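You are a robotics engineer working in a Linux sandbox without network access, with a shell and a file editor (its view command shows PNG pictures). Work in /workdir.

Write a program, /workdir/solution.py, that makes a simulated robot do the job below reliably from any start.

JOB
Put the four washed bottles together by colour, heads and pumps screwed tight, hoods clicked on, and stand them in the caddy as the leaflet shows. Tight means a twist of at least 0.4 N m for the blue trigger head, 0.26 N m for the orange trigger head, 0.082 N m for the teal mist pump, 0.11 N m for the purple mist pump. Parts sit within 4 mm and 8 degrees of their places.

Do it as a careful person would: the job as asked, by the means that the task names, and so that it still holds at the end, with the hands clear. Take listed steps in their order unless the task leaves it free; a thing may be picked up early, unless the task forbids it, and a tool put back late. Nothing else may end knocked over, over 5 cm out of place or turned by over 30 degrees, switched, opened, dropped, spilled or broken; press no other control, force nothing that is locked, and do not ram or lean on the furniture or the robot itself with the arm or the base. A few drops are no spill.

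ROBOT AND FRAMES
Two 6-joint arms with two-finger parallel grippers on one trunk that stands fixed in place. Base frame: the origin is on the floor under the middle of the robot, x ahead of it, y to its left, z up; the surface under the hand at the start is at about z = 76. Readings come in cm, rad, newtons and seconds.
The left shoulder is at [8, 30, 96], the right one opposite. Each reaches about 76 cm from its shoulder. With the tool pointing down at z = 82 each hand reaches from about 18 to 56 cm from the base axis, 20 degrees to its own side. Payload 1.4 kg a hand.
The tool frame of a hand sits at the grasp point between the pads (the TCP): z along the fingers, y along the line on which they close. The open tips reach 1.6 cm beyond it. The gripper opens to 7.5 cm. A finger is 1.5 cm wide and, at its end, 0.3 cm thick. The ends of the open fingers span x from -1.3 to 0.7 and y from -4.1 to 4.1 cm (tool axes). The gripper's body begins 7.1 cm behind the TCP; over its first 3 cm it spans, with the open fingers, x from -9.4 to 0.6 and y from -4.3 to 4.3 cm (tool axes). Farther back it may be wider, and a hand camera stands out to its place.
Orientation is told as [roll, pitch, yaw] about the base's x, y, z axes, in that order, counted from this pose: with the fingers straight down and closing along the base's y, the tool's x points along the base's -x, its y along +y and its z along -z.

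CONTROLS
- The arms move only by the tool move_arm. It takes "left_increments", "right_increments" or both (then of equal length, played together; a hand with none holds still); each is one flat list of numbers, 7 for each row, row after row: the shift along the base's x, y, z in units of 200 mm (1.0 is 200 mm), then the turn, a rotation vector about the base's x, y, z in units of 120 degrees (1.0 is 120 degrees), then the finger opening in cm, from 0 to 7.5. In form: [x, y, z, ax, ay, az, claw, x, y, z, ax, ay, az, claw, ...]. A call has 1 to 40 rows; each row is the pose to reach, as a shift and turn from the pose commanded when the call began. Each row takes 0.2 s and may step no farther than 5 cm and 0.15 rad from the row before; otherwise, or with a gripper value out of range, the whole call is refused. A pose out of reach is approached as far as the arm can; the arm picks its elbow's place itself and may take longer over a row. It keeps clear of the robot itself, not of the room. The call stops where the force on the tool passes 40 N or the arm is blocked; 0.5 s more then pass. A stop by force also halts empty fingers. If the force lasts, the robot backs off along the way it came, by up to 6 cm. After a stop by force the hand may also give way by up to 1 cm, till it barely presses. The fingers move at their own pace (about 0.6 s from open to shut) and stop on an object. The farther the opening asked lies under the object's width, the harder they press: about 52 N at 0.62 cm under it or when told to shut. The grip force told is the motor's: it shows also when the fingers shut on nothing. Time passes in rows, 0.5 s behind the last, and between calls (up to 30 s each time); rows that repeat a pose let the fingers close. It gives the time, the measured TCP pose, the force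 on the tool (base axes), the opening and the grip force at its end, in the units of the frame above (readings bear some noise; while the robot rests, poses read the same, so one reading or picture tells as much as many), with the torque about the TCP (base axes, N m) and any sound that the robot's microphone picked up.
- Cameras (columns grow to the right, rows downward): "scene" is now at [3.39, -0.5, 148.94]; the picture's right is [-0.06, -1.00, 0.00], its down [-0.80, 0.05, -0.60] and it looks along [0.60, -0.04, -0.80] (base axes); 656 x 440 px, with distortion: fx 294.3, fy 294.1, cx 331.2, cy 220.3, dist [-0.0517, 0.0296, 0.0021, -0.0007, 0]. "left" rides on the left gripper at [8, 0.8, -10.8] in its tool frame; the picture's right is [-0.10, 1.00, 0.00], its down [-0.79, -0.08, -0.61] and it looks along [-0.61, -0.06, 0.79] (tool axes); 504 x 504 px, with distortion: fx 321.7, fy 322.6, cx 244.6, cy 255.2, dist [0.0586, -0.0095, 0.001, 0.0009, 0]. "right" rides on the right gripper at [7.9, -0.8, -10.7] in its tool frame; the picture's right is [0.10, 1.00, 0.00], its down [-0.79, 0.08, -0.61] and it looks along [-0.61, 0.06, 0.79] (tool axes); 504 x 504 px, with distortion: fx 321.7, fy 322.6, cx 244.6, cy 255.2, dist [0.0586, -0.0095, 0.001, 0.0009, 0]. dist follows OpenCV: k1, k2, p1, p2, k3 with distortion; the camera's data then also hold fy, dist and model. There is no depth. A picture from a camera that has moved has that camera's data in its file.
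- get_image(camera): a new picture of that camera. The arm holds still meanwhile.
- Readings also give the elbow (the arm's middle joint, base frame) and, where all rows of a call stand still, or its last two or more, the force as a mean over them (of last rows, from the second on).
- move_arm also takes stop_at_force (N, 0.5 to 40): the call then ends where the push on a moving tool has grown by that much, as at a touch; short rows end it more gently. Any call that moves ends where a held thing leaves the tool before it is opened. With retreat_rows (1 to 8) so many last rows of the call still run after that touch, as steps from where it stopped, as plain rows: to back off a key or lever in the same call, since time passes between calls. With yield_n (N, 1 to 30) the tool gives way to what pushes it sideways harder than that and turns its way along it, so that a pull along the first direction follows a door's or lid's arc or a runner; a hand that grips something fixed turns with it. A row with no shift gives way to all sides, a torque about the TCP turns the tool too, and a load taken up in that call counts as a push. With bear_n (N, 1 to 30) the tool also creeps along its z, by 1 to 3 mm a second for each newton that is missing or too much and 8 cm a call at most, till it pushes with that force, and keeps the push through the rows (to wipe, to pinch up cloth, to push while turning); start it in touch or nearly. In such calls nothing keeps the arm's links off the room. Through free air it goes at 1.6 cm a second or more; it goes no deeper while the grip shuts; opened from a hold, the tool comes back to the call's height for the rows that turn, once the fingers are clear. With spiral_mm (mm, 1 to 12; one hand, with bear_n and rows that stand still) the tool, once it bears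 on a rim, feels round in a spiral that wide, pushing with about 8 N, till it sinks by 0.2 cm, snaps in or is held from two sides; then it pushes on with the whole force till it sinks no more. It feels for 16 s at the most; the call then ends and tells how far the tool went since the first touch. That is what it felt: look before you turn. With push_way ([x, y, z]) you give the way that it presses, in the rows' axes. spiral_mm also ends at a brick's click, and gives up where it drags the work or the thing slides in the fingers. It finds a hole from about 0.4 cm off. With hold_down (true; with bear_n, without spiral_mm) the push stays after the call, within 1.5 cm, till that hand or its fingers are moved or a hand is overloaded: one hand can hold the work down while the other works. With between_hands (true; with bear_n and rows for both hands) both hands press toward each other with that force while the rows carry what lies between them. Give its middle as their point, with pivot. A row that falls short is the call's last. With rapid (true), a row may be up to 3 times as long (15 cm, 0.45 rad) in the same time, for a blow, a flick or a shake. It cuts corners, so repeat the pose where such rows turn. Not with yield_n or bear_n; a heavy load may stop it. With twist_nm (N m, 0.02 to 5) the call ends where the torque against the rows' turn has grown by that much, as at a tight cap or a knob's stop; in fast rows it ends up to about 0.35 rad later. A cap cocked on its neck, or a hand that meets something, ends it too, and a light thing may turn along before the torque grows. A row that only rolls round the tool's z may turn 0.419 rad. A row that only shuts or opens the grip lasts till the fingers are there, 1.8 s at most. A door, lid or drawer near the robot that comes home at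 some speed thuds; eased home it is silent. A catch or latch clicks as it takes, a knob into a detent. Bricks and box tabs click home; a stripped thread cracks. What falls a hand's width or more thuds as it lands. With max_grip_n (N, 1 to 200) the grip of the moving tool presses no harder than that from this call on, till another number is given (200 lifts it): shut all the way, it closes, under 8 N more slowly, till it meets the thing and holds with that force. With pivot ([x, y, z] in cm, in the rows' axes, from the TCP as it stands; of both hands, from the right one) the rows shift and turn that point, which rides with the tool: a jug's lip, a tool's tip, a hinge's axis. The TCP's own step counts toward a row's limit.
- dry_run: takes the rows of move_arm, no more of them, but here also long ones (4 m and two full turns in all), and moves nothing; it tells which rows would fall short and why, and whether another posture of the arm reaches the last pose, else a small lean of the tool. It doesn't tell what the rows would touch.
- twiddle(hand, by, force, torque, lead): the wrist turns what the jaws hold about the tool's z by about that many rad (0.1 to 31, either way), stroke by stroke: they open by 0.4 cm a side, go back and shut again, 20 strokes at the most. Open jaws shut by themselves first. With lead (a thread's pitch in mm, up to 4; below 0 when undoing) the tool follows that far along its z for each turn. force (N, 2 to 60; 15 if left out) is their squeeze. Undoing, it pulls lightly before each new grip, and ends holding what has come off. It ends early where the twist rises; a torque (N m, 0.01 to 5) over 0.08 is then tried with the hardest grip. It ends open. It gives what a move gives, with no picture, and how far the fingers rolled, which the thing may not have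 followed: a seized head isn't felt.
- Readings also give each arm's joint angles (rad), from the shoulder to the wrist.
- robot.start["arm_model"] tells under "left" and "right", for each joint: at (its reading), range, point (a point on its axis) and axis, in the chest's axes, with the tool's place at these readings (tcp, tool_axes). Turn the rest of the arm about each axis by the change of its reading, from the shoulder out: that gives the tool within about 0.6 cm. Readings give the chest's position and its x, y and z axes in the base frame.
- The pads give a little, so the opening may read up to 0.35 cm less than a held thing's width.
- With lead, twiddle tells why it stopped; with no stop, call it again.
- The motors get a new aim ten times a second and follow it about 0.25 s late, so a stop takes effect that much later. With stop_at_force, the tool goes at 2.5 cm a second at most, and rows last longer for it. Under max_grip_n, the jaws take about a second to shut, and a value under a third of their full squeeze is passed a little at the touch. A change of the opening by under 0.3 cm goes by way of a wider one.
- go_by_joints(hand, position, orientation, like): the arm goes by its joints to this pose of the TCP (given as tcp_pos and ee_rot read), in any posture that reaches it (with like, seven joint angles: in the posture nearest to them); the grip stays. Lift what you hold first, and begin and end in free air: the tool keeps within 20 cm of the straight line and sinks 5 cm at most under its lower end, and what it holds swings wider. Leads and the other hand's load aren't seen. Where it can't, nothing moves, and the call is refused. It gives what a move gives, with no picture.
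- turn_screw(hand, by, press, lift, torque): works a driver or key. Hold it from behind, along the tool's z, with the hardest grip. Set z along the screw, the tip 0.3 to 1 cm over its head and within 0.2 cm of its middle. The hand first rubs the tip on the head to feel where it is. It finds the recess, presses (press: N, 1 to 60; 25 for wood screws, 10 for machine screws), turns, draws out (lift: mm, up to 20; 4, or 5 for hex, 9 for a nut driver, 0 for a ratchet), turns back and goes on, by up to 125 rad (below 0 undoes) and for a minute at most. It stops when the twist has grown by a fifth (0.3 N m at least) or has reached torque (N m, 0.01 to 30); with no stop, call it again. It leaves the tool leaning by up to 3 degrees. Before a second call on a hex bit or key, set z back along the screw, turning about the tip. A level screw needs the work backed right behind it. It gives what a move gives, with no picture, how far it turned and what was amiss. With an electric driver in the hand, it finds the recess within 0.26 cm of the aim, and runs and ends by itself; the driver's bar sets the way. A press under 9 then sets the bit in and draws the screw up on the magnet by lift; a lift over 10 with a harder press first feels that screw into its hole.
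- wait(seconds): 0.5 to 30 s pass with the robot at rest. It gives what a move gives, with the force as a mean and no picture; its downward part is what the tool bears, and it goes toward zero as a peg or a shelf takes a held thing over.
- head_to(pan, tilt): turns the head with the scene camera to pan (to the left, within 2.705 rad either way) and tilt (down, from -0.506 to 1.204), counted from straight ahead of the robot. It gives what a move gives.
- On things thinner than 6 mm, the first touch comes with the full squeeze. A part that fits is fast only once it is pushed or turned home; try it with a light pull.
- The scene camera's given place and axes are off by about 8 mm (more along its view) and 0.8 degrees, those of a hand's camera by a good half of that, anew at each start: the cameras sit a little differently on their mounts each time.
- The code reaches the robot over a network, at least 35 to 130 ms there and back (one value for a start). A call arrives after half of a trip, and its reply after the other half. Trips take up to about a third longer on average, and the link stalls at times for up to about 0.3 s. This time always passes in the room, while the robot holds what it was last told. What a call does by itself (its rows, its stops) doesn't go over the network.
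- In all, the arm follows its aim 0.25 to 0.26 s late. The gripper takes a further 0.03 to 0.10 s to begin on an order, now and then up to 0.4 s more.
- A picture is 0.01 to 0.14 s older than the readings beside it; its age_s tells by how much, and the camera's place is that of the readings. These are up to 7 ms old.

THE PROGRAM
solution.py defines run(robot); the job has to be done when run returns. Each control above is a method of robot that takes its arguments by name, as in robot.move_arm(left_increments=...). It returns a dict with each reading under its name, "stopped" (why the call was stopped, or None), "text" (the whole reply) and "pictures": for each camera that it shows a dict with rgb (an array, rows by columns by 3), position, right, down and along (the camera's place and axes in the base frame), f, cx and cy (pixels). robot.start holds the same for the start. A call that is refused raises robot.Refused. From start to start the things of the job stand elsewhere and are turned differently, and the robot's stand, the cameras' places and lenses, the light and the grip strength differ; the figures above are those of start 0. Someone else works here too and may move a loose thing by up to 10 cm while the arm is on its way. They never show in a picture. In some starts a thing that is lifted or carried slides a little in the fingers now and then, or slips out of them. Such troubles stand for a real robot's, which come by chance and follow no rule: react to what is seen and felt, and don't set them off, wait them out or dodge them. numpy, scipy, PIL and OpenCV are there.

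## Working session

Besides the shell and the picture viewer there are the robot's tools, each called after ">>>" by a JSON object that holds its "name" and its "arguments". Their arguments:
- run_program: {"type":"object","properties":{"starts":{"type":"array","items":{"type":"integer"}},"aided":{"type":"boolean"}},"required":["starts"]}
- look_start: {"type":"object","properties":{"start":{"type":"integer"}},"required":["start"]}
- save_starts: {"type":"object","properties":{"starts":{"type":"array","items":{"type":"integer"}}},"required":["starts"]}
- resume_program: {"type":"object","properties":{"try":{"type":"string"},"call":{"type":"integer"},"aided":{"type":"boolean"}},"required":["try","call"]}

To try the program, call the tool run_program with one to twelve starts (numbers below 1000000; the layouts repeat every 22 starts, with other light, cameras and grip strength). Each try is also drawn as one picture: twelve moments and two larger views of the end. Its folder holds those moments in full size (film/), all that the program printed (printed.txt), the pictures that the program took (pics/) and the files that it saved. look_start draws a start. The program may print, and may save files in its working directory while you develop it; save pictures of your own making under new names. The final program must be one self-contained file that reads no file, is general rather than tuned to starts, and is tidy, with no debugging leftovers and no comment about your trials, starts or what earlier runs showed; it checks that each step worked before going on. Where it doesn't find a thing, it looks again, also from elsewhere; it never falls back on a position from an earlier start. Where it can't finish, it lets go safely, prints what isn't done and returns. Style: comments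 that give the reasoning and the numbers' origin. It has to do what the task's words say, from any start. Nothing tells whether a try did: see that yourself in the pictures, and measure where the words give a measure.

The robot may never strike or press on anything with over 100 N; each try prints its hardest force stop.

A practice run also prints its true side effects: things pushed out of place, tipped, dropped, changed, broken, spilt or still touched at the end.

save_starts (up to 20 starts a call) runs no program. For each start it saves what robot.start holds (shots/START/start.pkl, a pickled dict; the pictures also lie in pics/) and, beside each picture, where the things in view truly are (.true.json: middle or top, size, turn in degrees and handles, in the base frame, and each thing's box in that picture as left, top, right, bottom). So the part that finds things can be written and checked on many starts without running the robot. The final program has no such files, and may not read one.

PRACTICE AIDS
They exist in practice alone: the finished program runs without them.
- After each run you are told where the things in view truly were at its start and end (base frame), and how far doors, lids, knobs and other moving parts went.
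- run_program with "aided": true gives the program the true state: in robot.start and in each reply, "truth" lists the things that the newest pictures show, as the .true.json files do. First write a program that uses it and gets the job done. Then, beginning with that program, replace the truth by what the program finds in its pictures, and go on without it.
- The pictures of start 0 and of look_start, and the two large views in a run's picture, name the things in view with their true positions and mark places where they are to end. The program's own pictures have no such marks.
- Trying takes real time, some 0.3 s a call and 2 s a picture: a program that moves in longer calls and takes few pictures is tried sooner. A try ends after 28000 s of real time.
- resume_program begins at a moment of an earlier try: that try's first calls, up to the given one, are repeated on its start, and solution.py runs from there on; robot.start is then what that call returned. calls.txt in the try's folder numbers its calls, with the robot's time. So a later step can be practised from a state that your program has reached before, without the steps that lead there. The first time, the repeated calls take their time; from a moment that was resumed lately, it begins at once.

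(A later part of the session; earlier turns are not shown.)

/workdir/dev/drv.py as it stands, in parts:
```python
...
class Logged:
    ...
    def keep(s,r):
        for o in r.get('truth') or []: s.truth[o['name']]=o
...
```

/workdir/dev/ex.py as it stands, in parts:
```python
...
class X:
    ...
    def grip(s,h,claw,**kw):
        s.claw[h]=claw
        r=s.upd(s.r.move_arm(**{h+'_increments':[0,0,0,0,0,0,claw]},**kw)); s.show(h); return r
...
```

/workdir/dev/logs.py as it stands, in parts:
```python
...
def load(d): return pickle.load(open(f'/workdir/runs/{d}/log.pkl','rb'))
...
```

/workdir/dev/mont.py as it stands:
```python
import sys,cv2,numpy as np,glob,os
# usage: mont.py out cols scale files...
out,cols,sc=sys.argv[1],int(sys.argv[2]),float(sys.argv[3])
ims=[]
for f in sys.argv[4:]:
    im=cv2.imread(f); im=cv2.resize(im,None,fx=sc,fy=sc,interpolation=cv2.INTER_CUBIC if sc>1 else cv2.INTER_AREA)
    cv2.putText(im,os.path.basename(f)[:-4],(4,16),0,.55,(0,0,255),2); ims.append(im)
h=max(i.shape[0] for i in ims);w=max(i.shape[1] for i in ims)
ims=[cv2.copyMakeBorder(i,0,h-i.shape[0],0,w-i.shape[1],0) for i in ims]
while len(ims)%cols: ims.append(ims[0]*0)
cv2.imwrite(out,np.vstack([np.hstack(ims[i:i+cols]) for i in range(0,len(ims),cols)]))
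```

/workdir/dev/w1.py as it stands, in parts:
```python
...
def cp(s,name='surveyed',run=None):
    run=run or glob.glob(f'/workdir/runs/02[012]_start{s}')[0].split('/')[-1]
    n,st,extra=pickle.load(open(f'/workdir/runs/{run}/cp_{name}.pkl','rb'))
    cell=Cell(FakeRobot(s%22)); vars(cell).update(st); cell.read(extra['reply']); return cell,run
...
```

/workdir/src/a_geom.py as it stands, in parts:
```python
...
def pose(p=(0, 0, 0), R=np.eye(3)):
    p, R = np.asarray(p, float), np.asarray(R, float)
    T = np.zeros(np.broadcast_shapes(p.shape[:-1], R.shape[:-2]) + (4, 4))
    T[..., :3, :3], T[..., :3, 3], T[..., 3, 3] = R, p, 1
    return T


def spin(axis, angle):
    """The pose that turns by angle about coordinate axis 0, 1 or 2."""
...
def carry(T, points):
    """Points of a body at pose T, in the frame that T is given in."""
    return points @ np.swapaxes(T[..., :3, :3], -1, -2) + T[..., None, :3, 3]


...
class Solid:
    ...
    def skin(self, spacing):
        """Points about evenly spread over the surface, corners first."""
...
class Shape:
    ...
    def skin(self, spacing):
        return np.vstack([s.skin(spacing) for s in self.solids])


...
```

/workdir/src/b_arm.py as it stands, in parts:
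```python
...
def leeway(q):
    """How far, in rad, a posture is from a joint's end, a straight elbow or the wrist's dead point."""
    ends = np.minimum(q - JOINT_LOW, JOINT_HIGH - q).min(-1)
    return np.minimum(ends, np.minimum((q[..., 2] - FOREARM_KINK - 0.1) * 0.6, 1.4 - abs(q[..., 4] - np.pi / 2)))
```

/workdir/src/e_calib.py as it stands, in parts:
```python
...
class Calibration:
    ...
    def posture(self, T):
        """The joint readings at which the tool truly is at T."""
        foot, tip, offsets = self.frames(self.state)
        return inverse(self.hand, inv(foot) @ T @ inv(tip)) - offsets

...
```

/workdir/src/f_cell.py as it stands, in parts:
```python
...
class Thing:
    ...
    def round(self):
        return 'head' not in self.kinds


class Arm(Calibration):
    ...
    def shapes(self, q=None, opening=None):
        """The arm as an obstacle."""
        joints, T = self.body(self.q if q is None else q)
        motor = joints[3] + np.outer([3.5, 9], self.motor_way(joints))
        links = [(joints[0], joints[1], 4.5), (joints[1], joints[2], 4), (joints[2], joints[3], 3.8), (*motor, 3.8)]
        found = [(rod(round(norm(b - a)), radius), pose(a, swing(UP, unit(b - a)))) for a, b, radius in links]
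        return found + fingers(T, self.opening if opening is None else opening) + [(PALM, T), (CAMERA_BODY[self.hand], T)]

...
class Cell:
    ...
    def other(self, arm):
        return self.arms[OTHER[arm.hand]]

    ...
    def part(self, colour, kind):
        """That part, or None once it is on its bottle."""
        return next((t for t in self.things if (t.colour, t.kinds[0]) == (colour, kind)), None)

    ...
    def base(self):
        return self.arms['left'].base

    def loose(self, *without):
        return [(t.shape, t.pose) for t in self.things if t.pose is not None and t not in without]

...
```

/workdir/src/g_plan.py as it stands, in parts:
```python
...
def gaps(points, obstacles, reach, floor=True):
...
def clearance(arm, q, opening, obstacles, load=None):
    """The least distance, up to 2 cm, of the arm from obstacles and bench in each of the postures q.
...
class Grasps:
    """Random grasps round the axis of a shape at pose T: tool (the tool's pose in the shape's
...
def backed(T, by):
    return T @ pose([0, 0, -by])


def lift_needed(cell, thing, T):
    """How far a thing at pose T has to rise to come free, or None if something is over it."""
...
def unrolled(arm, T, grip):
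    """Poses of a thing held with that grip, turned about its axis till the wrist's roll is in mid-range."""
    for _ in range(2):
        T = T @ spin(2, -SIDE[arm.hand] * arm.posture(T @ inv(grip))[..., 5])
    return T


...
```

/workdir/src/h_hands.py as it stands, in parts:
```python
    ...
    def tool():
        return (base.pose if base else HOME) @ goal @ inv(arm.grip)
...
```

View /workdir/v/a.png

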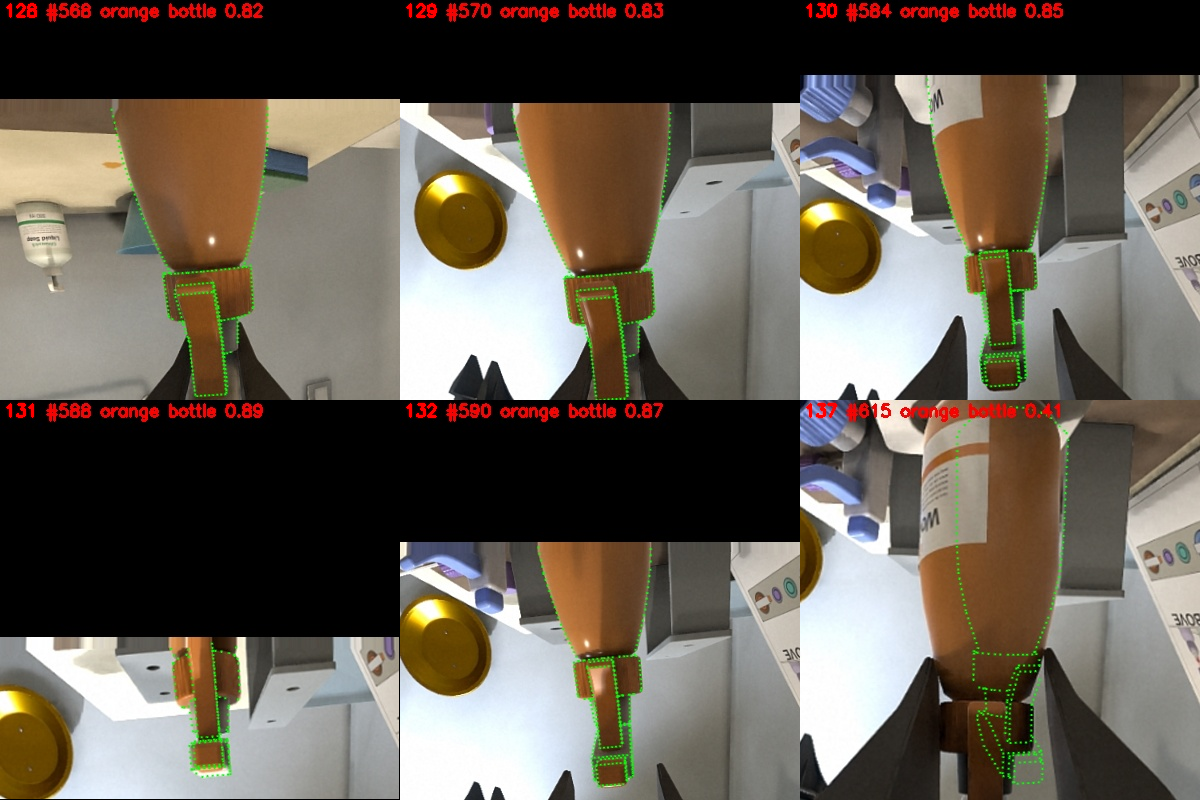

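```bash
cd /workdir; cat > dev/m1.py <<'EOF'
from w1 import *
cell,run=cp(15,'s3','023_start15')
arm=[a for a in cell.arms.values() if a.held][0]; other=cell.other(arm); print(arm.hand,arm.held,arm.grip.round(2),cell.base[:3,3])
shape=arm.held.shape; count=40000
places = RNG.uniform([22, -25, 81], [50, 25, 104], (count, 3)); tilt=RNG.normal(0, 0.4, (count, 3)) * [1, 1, 0]
T = unrolled(arm, arm.base @ pose(places, rot(tilt)), arm.grip)
sweep = spin(2, np.linspace(AIR_STROKE, -AIR_STROKE, 7) / 2) @ inv(arm.grip)
ease = leeway(arm.posture(T[:, None] @ sweep[::2])).min(1)
k=ease>.2; T,ease,places,tilt=T[k],ease[k],places[k],tilt[k]; print(len(T))
grasps = Grasps(shape, pose(99 * UP), 20000, handles=['body'])
height, lean = grasps.tool[:, 2, 3], np.arccos(-grasps.tool[:, 2, 2])
grasps.keep((height > 2) & (height < 4.5) & (lean > 75 * DEG) & (grasps.merit > grasps.merit.max() - 0.2)); print(len(grasps.tool))
i, k = RNG.integers(len(T), size=200000), RNG.integers(len(grasps.tool), size=200000)
tools = T[i] @ grasps.tool[k]
e = np.minimum(ease[i], np.minimum(*(leeway(other.posture(backed(tools, back))) for back in (0, 7))))
print((e>.1).sum(),(e>.2).sum(),(e>.3).sum(),(e>.4).sum())
obstacles=FIXTURES+cell.loose(arm.held); R=[]
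t=time.time()
for j in np.flatnonzero(e>.2)[:400]:
    holding = other.posture(np.array([backed(tools[j], back) for back in (0, 3.5, 7)]))
    turning = arm.posture(T[i[j]] @ sweep)
    g=[clearance(other, holding, FULL_OPEN, obstacles).min(),clearance(other, holding, FULL_OPEN, arm.shapes(turning[0])).min(),clearance(arm, turning, arm.opening, obstacles).min(),clearance(arm, turning, arm.opening,other.shapes(holding[0], FULL_OPEN)).min(),gaps(carry(T[i[j]], shape.skin(0.7)), obstacles, 2).min()]
    G=grasps.tool[k[j]]
    R.append([*places[i[j]],*tilt[i[j],:2]/DEG,G[2,3],np.arccos(-G[2,2])/DEG,np.sign(G[2,0]),np.arctan2(tools[j][1,2],tools[j][0,2])/DEG,e[j],*g])
R=np.array(R); print(time.time()-t)
print('x y z tx ty h lean camup az ease | other-obst other-arm arm-obst arm-other load')
print((R[:,10:]>.8).mean(0),(R[:,10:].min(1)>.8).mean())
print(np.percentile(R,[5,25,50,75,95],axis=0))
ok=R[:,10:].min(1)>1.2; print(ok.sum()); print(R[ok][np.argsort(-R[ok,9])][:25])
EOF
cd dev; python m1.py
```

```text
right teal bottle [[-0.3  -0.95  0.02 -0.03]
 [-0.95  0.3   0.   -0.01]
 [-0.01 -0.02 -1.    9.69]
 [ 0.    0.    0.    1.  ]] [-43.85  15.06   0.  ]
7080
2205
15853 12143 7423 3881
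3.9165236949920654
x y z tx ty h lean camup az ease | other-obst other-arm arm-obst arm-other load
[0.69 0.32 0.93 0.35 0.92] 0.2
[[  23.21  -22.7    81.58    2.68  -46.6     2.07   75.47   -1.   -117.26    0.21   -2.42   -1.59    0.14   -1.6     0.06]
 [  28.33  -15.17   84.76   16.85  -29.55    2.69   79.7    -1.    -96.25    0.26    0.22   -0.8     2.     -0.8     2.  ]
 [  34.34   -6.2    89.71   28.12  -17.11    3.29   84.56   -1.    -76.46    0.33    2.     -0.04    2.      0.09    2.  ]
 [  41.16    4.06   94.87   39.11   -5.25    3.97   92.8    -1.    -52.32    0.44    2.      1.33    2.      1.69    2.  ]
 [  48.61   16.44  101.22   53.74    7.55    4.38  107.14    1.    -24.51    0.6     2.      2.      2.      2.      2.  ]]
67
[[  48.39   -3.7    92.44   45.43  -17.02    2.16  101.96   -1.    -76.17    0.63    2.      2.      2.      2.      2.  ]
 [  43.57  -16.99   92.83   26.54  -29.53    2.24   93.7    -1.    -87.21    0.6     2.      2.      2.      2.      2.  ]
 [  37.46    2.4    94.07   50.39  -16.03    2.57  109.11   -1.    -67.96    0.57    2.      2.      2.      2.      2.  ]
 [  46.29  -11.44  101.73   46.62  -25.23    2.05   90.46   -1.    -32.42    0.53    2.      1.43    2.      1.72    2.  ]
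 [  34.47  -17.39  103.83   24.5   -40.82    3.1    94.58   -1.    -86.84    0.5     2.      2.      2.      1.91    2.  ]
 [  28.38   -7.27   93.82   50.34  -17.55    2.29  106.54   -1.   -113.11    0.48    2.      2.      2.      2.      2.  ]
 [  43.22   10.77   88.74   60.32  -29.03    2.07   94.76    1.    -61.83    0.47    2.      2.      2.      2.      2.  ]
 [  37.12   -1.43  101.24   44.45  -21.6     4.09  101.36   -1.    -96.02    0.47    2.      1.75    2.      2.      2.  ]
 [  49.54   -7.59   97.33   24.72  -30.14    3.89  104.54   -1.    -76.82    0.47    2.      2.      2.      2.      2.  ]
 [  27.43   22.25   84.74   43.66  -17.92    3.57   94.69    1.    -86.64    0.43    2.      2.      2.      2.      2.  ]
 [  24.97   -9.75   89.77   40.01   -4.19    3.73  107.95   -1.    -69.16    0.42    1.97    2.      2.      2.      2.  ]
 [  31.66   17.72   93.77   48.85   -7.47    3.13   86.7     1.    -74.1     0.42    2.      1.22    2.      1.4     2.  ]
 [  43.34   10.65   87.71   56.23  -23.38    3.26  104.97    1.    -75.05    0.41    1.96    2.      2.      2.      2.  ]
 [  37.94    1.27   87.91   32.41    0.46    2.23   99.66   -1.    -81.75    0.4     2.      2.      2.      2.      2.  ]
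 [  48.74  -23.25   87.11   32.29  -15.9     3.5    86.31   -1.    -30.63    0.4     2.      1.78    2.      1.97    2.  ]
 [  26.35    4.15   98.8    59.02    8.03    2.5   104.39   -1.    -32.24    0.39    2.      2.      2.      2.      2.  ]
 [  39.15  -16.29   97.6    51.35  -30.29    3.53  106.     -1.    -62.14    0.39    2.      2.      2.      2.      2.  ]
 [  45.46   -5.39   94.96   30.26  -14.87    3.7   113.39   -1.    -69.56    0.36    2.      2.      2.      2.      2.  ]
 [  36.46  -11.27   87.24   49.84  -26.34    4.1   101.65   -1.   -117.14    0.35    2.      1.84    2.      2.      2.  ]
 [  49.51   -1.33  101.21   25.48  -29.61    3.34  105.96   -1.    -75.54    0.35    2.      2.      2.      2.      2.  ]
 [  34.92   10.06   92.74   36.23   -7.22    3.65   94.11    1.    -98.28    0.33    2.      2.      2.      2.      2.  ]
 [  39.42  -22.94   89.63   28.82  -20.17    2.31   87.4    -1.    -22.79    0.33    2.      2.      2.      2.      2.  ]
 [  46.5   -17.36   90.56   30.17  -18.75    4.2   100.79   -1.   -100.29    0.33    1.73    1.98    2.      1.8     2.  ]
 [  39.98    8.32   91.03   23.2   -14.66    2.57   95.82   -1.    -66.21    0.33    2.      2.      2.      2.      2.  ]
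 [  32.93   -2.77   94.74   25.93  -63.06    4.31   95.01    1.    -79.34    0.32    2.      2.      2.      2.      2.  ]]
```

```bash
cd /workdir; cat > dev/m2.py <<'EOF'
from w1 import *
def why(run,name,c,k,s):
    cell,run=cp(s,name,run); th=cell.part(c,k); print(run,name,th,th.pose[:3,3],th.pose[:3,2],th.pose[:3,0],'lift',lift_needed(cell,th,th.pose),[ (a.hand,str(a.held)) for a in cell.arms.values()])
    for t in cell.things: print('   ',t,None if t.pose is None else t.pose[:3,3].round(1),None if t.pose is None else t.pose[2,2].round(2))
    return cell,th
if __name__=='__main__':
    why('023_start13','s11','blue','head',13)
    why('023_start20','s7','orange','head',20)
EOF
cd dev; grep -n -B1 -A3 "STEP" ../runs/023_start20/log.txt | grep -E "STEP|CHECKP|FAILED" | head -60 | cut -c1-100 | paste - - | head -30; python m2.py
```

```text
29:   STEP screw the teal pump on	31-CHECKPOINT s1 call 18
63:   STEP screw the teal pump on	65-CHECKPOINT s2 call 40
96:   STEP screw the teal pump on	98-CHECKPOINT s3 call 62
186:   STEP screw the orange head on	188-CHECKPOINT s4 call 120
228-   FAILED the orange head cannot be taken	229:   STEP screw the orange head on
231-CHECKPOINT s5 call 152	232-   FAILED the orange head cannot be taken
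233:   STEP screw the orange head on	235-CHECKPOINT s6 call 152
236-   FAILED the orange head cannot be taken	237:   STEP screw the teal pump on
239-CHECKPOINT s7 call 152	330:   STEP screw the teal pump on
332-CHECKPOINT s8 call 220	374:   STEP screw the teal pump on
376-CHECKPOINT s9 call 250	381:   STEP screw the teal pump on
383-CHECKPOINT s10 call 253	407:   STEP tighten the teal pump
409-CHECKPOINT s11 call 270	410-   FAILED no room for both hands at the bottle
425:   STEP screw the purple pump on	427-CHECKPOINT s12 call 282
477:   STEP screw the purple pump on	479-CHECKPOINT s13 call 317
491:   STEP screw the blue head on	493-CHECKPOINT s14 call 325
568:   STEP screw the blue head on	570-CHECKPOINT s15 call 382
571-   FAILED the blue body cannot be taken	572:   STEP screw the blue head on
574-CHECKPOINT s16 call 382	654:   STEP screw the orange head on
656-CHECKPOINT s17 call 441	721:   STEP screw the orange head on
723-CHECKPOINT s18 call 489	728:   STEP screw the orange head on
730-CHECKPOINT s19 call 492	754:   STEP tighten the orange head
756-CHECKPOINT s20 call 509	807:   STEP stand the orange bottle in the caddy
809-CHECKPOINT s21 call 544	860:   STEP stand the orange bottle in the caddy
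862-CHECKPOINT s22 call 585	910:   STEP tighten the teal pump
912-CHECKPOINT s23 call 621	973:   STEP tighten the teal pump
975-CHECKPOINT s24 call 668	1019:   STEP click the teal hood on
1021-CHECKPOINT s25 call 701	1070:   STEP click the teal hood on
1072-CHECKPOINT s26 call 740	1073-   FAILED the teal bottle cannot be taken
1085:   STEP screw the purple pump on	1087-CHECKPOINT s27 call 749
023_start13 s11 blue head [  6.46 -20.03  86.6 ] [0.   0.01 1.  ] [-1.   -0.02  0.  ] lift 10.0 [('left', 'None'), ('right', 'None')]
    teal bottle [-0.1  2.8 77.5] 1.0
    purple bottle [-12.8 -10.5  76.7] 1.0
    purple hood [-11.2 -29.5  76.7] 1.0
    blue body [-10.2  36.7  76.8] 1.0
    blue head [  6.5 -20.   86.6] 1.0
    orange body [-9.8 16.8 76.7] 1.0
    orange head [  5.7 -52.4  78.8] -0.34
023_start20 s7 orange head [-15.79 -40.83  81.35] [ 0.03  0.02 -1.  ] [ 1.   -0.05  0.03] lift 3.0 [('left', 'None'), ('right', 'None')]
    teal body [-14.1  22.3  76.7] 1.0
    teal pump [-7.8 -5.7 77.4] 0.14
    teal hood [-15.6 -13.3  76.7] 1.0
    purple body [-12.7  15.7  76.8] 1.0
    purple pump [ -4.  -27.   84.4] 1.0
    purple hood [-10.  -30.2  76.7] 1.0
    blue body [-11.9   5.6  76.7] 1.0
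    blue head [  6.6 -20.   86.6] 1.0
    orange body [-13.6  32.2  76.6] 1.0
    orange head [-15.8 -40.8  81.3] -1.0
```

```bash
cd /workdir/dev; python top.py 0 3 10 16 1 5 7 6 8 12 17 2 11 14 18 19 21
```

```text
(no output)
```

View /workdir/v/a.png

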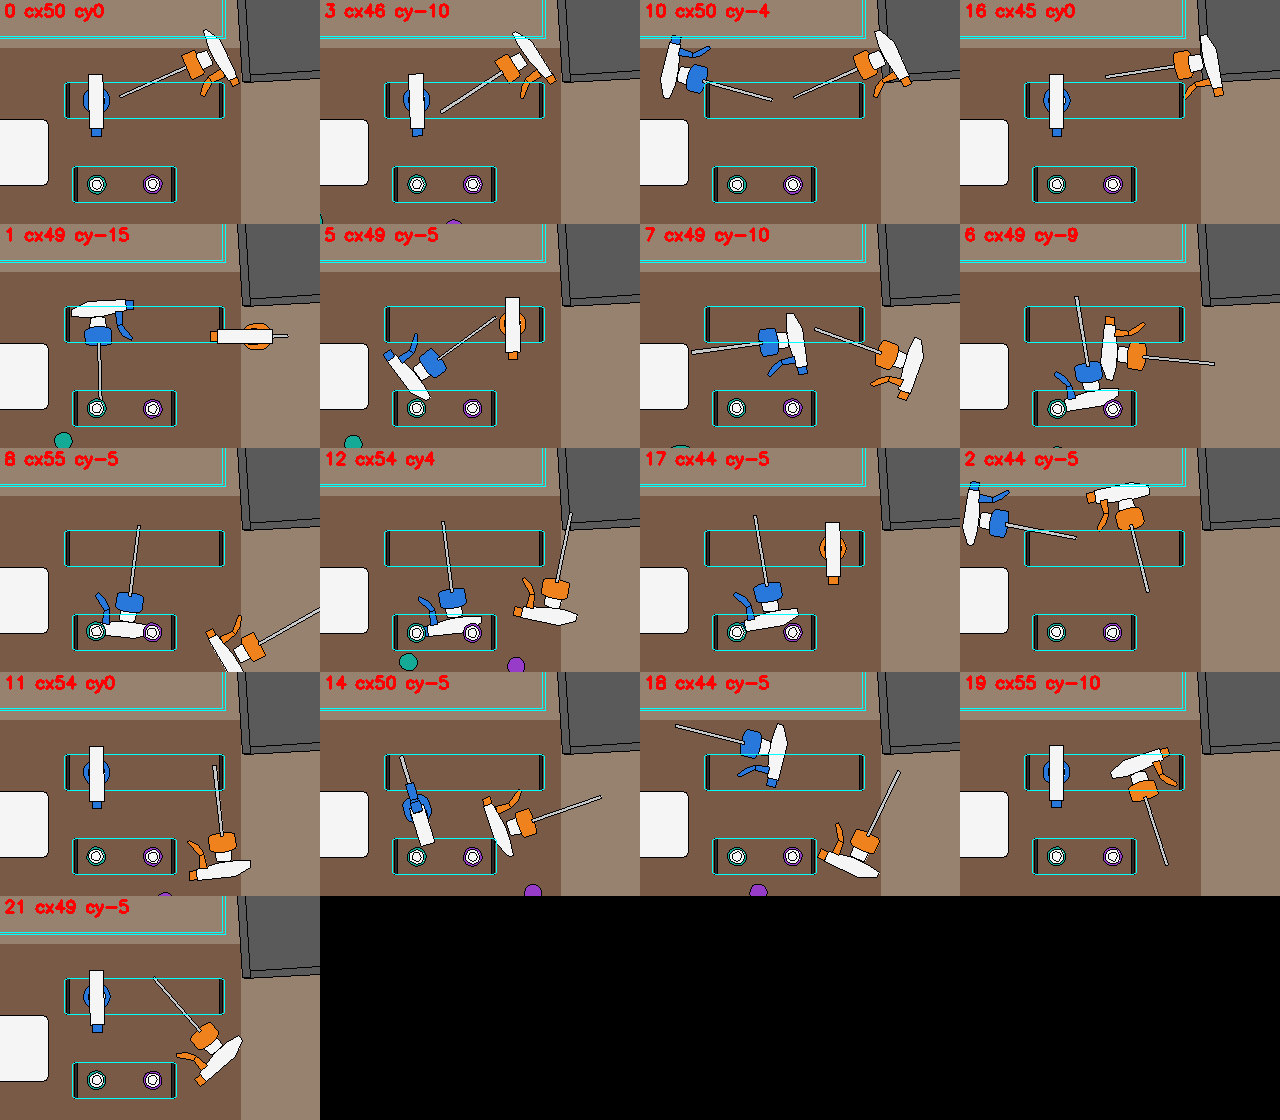

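```bash
cd /workdir; sed -n '/^ #714 /,/^ #740 /p' runs/023_start20/log.txt | cut -c1-200; python dev/mont.py v/a.png 4 1 runs/023_start20/fits/15[3-9].jpg runs/023_start20/fits/160.jpg; python -c "
import json
print([ (o['name']) for o in json.load(open('/workdir/shots/0/pics/000_scene.true.json'))['things']])"
```

```text
 #714 pic left
  fit155 teal bottle n185 sup0.96 d[-0.01  0.02  0.16] r[ 0.2  0.3 -0. ] -> [-11.79  32.61  76.76] ax[ 0.01 -0.    1.  ] TRUE err[ 0.04 -0.01  0.18] tilt0
   PICK teal hood left hood m9.6 op+1.4 z1.9 | tilt0 az68 p[-15.6 -13.4  78.6] lw0.06 -> tilt0 az142 p[-11.7  32.6  87.8] lw0.53
 #715 t1209.3  l n17 p[38.42, -14.28, 83.57] F[-4.6, 5.7, 0.6] T[-0.07, -0.04, -0.01] o4.5/0.0   
 #716 t1210.1  l n1 p[38.31, -14.13, 83.37] F[3.8, -3.5, -0.6] T[0.05, -0.02, 0.0] o3.6/0.1 {'max_grip_n': 200}  
 #717 pic left
  fit156 teal hood n69 sup0.91 d[0.09 0.18 0.08] r[-0.7  0.2 -0. ] -> [-15.53 -13.18  76.68] ax[0.   0.01 1.  ] TRUE err[0.08 0.13 0.05] tilt0
 #718 t1211.4  l n2 p[38.7, -13.77, 83.32] F[7.4, -7.7, -0.9] T[0.03, 0.03, 0.03] o3.6/0.0   
 #719 pic left
  fit157 teal hood n69 sup0.94 d[0.02 0.05 0.12] r[-0.6  0.2 -0. ] -> [-15.51 -13.13  76.72] ax[0.   0.01 1.  ] TRUE err[0.1  0.19 0.08] tilt0
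 #720 t1212.6  l n2 p[38.74, -13.92, 82.49] F[-0.5, -0.2, 0.4] T[0.0, 0.01, -0.02] o3.6/0.0   
 #721 t1213.8  l n3 p[38.67, -13.85, 80.89] F[5.2, -7.5, 0.2] T[0.01, 0.01, 0.0] o3.6/0.0   
 #722 t1214.7  l n2 p[38.71, -13.87, 81.09] F[0.4, -0.7, 0.2] T[0.03, -0.03, 0.07] o3.6/0.1   
 #723 t1215.7  l n2 p[38.65, -13.8, 81.19] F[-1.5, 2.0, 0.5] T[-0.03, -0.01, -0.02] o3.6/0.1   
 #724 t1217.2  l n3 p[38.52, -14.0, 78.9] F[-5.7, 5.2, 1.8] T[0.16, 0.0, 0.0] o3.6/0.0 {'stop_at_force': 20}  
 #725 t1218.2  l n2 p[38.53, -14.01, 78.75] F[2.8, -4.3, 2.4] T[0.16, -0.04, 0.02] o3.6/0.3   
 #726 t1219.2  l n1 p[38.61, -13.97, 78.77] F[-0.7, 0.1, 1.0] T[0.04, 0.0, 0.02] o2.09/54.2 {'max_grip_n': 200}  
 #727 t1220.9  l n4 p[38.59, -13.73, 81.49] F[-0.9, 0.9, -0.5] T[-0.02, -0.04, 0.0] o2.09/54.0 {'stop_at_force': 25}  
 #728 pic left
  fit158 teal hood n51 sup0.96 d[0.05 0.09 0.02] r[-2.8  0.5  0. ] -> [-15.51 -12.88  79.48] ax[0.02 0.06 1.  ] TRUE err[0.12 0.29 0.04] tilt1
 #729 t1227.8  l n30 p[42.9, 32.87, 90.63] F[1.8, -1.1, 1.2] T[0.01, 0.04, 0.03] o2.09/53.6   
 #730 pic left
  fit159 teal hood n48 sup0.98 d[ 0.04 -0.03 -0.05] r[-0.7  0.8  0. ] -> [-11.69  32.53  88.98] ax[0.02 0.02 1.  ] TRUE err[ 0.13 -0.25 -0.16] tilt4
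  fit160 teal bottle n161 sup0.95 d[-0.04 -0.02  0.1 ] r[0.4 0.3 0. ] -> [-11.82  32.61  76.7 ] ax[ 0.   -0.01  1.  ] TRUE err[ 0.   -0.02  0.13] tilt0
 #731 t1229.1  l n2 p[42.85, 32.69, 89.92] F[2.9, 0.3, 0.8] T[-0.01, 0.01, 0.0] o2.09/54.0   
 #732 t1230.1  l n2 p[42.82, 32.77, 89.88] F[3.3, -0.6, 0.8] T[-0.01, 0.01, -0.02] o2.09/54.0   
 #733 t1231.0  l n2 p[42.83, 32.8, 90.0] F[0.4, -0.8, 0.6] T[-0.01, 0.05, 0.02] o2.09/53.3   
 #734 t1232.3  l n3 p[42.78, 32.78, 88.62] F[0.1, 0.5, 0.7] T[-0.01, 0.01, 0.0] o2.09/54.3 {'stop_at_force': 20}  
 #735 t1233.3  l n2 p[42.74, 32.76, 88.22] F[1.8, 0.8, 0.6] T[-0.01, 0.01, -0.02] o2.09/54.2   
 #736 t1234.6  l n4 p[42.81, 32.69, 87.52] F[0.2, 0.4, 4.1] T[-0.01, 0.03, 0.01] o2.09/53.9 {'bear_n': 6, 'push_way': [0, 0, -1]}  
 #737 t1236.0  l n4 p[42.64, 32.82, 87.2] F[-0.8, -0.5, 10.7] T[-0.07, 0.11, -0.02] o2.09/53.8 {'bear_n': 12, 'push_way': [0, 0, -1]}  
 #738 t1237.4  l n4 p[42.61, 32.86, 87.14] F[0.2, -1.0, 18.5] T[-0.14, 0.18, -0.03] o2.09/54.5 {'bear_n': 16, 'push_way': [0, 0, -1]}  
 #739 t1238.7  l n4 p[42.6, 32.89, 87.09] F[0.4, -2.9, 23.2] T[-0.14, 0.28, -0.01] o2.09/53.8 {'bear_n': 22, 'push_way': [0, 0, -1]}  
   FAILED the teal hood does not click on
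 #740 t1240.7  l n4 p[43.14, 32.76, 89.36] F[1.9, 0.2, -1.3] T[0.03, -0.01, 0.0] o2.09/54.4 {'stop_at_force': 25}  
['blue sprayer body', 'teal mister body', 'purple mister body', 'orange sprayer body', 'blue trigger head', 'orange trigger head', 'teal mist pump', 'purple mist pump', 'teal spray hood', 'purple spray hood', 'left bench drawer', 'right bench drawer', 'brown work mat', 'bottle caddy', 'bottle leaflet', 'sponge']
```

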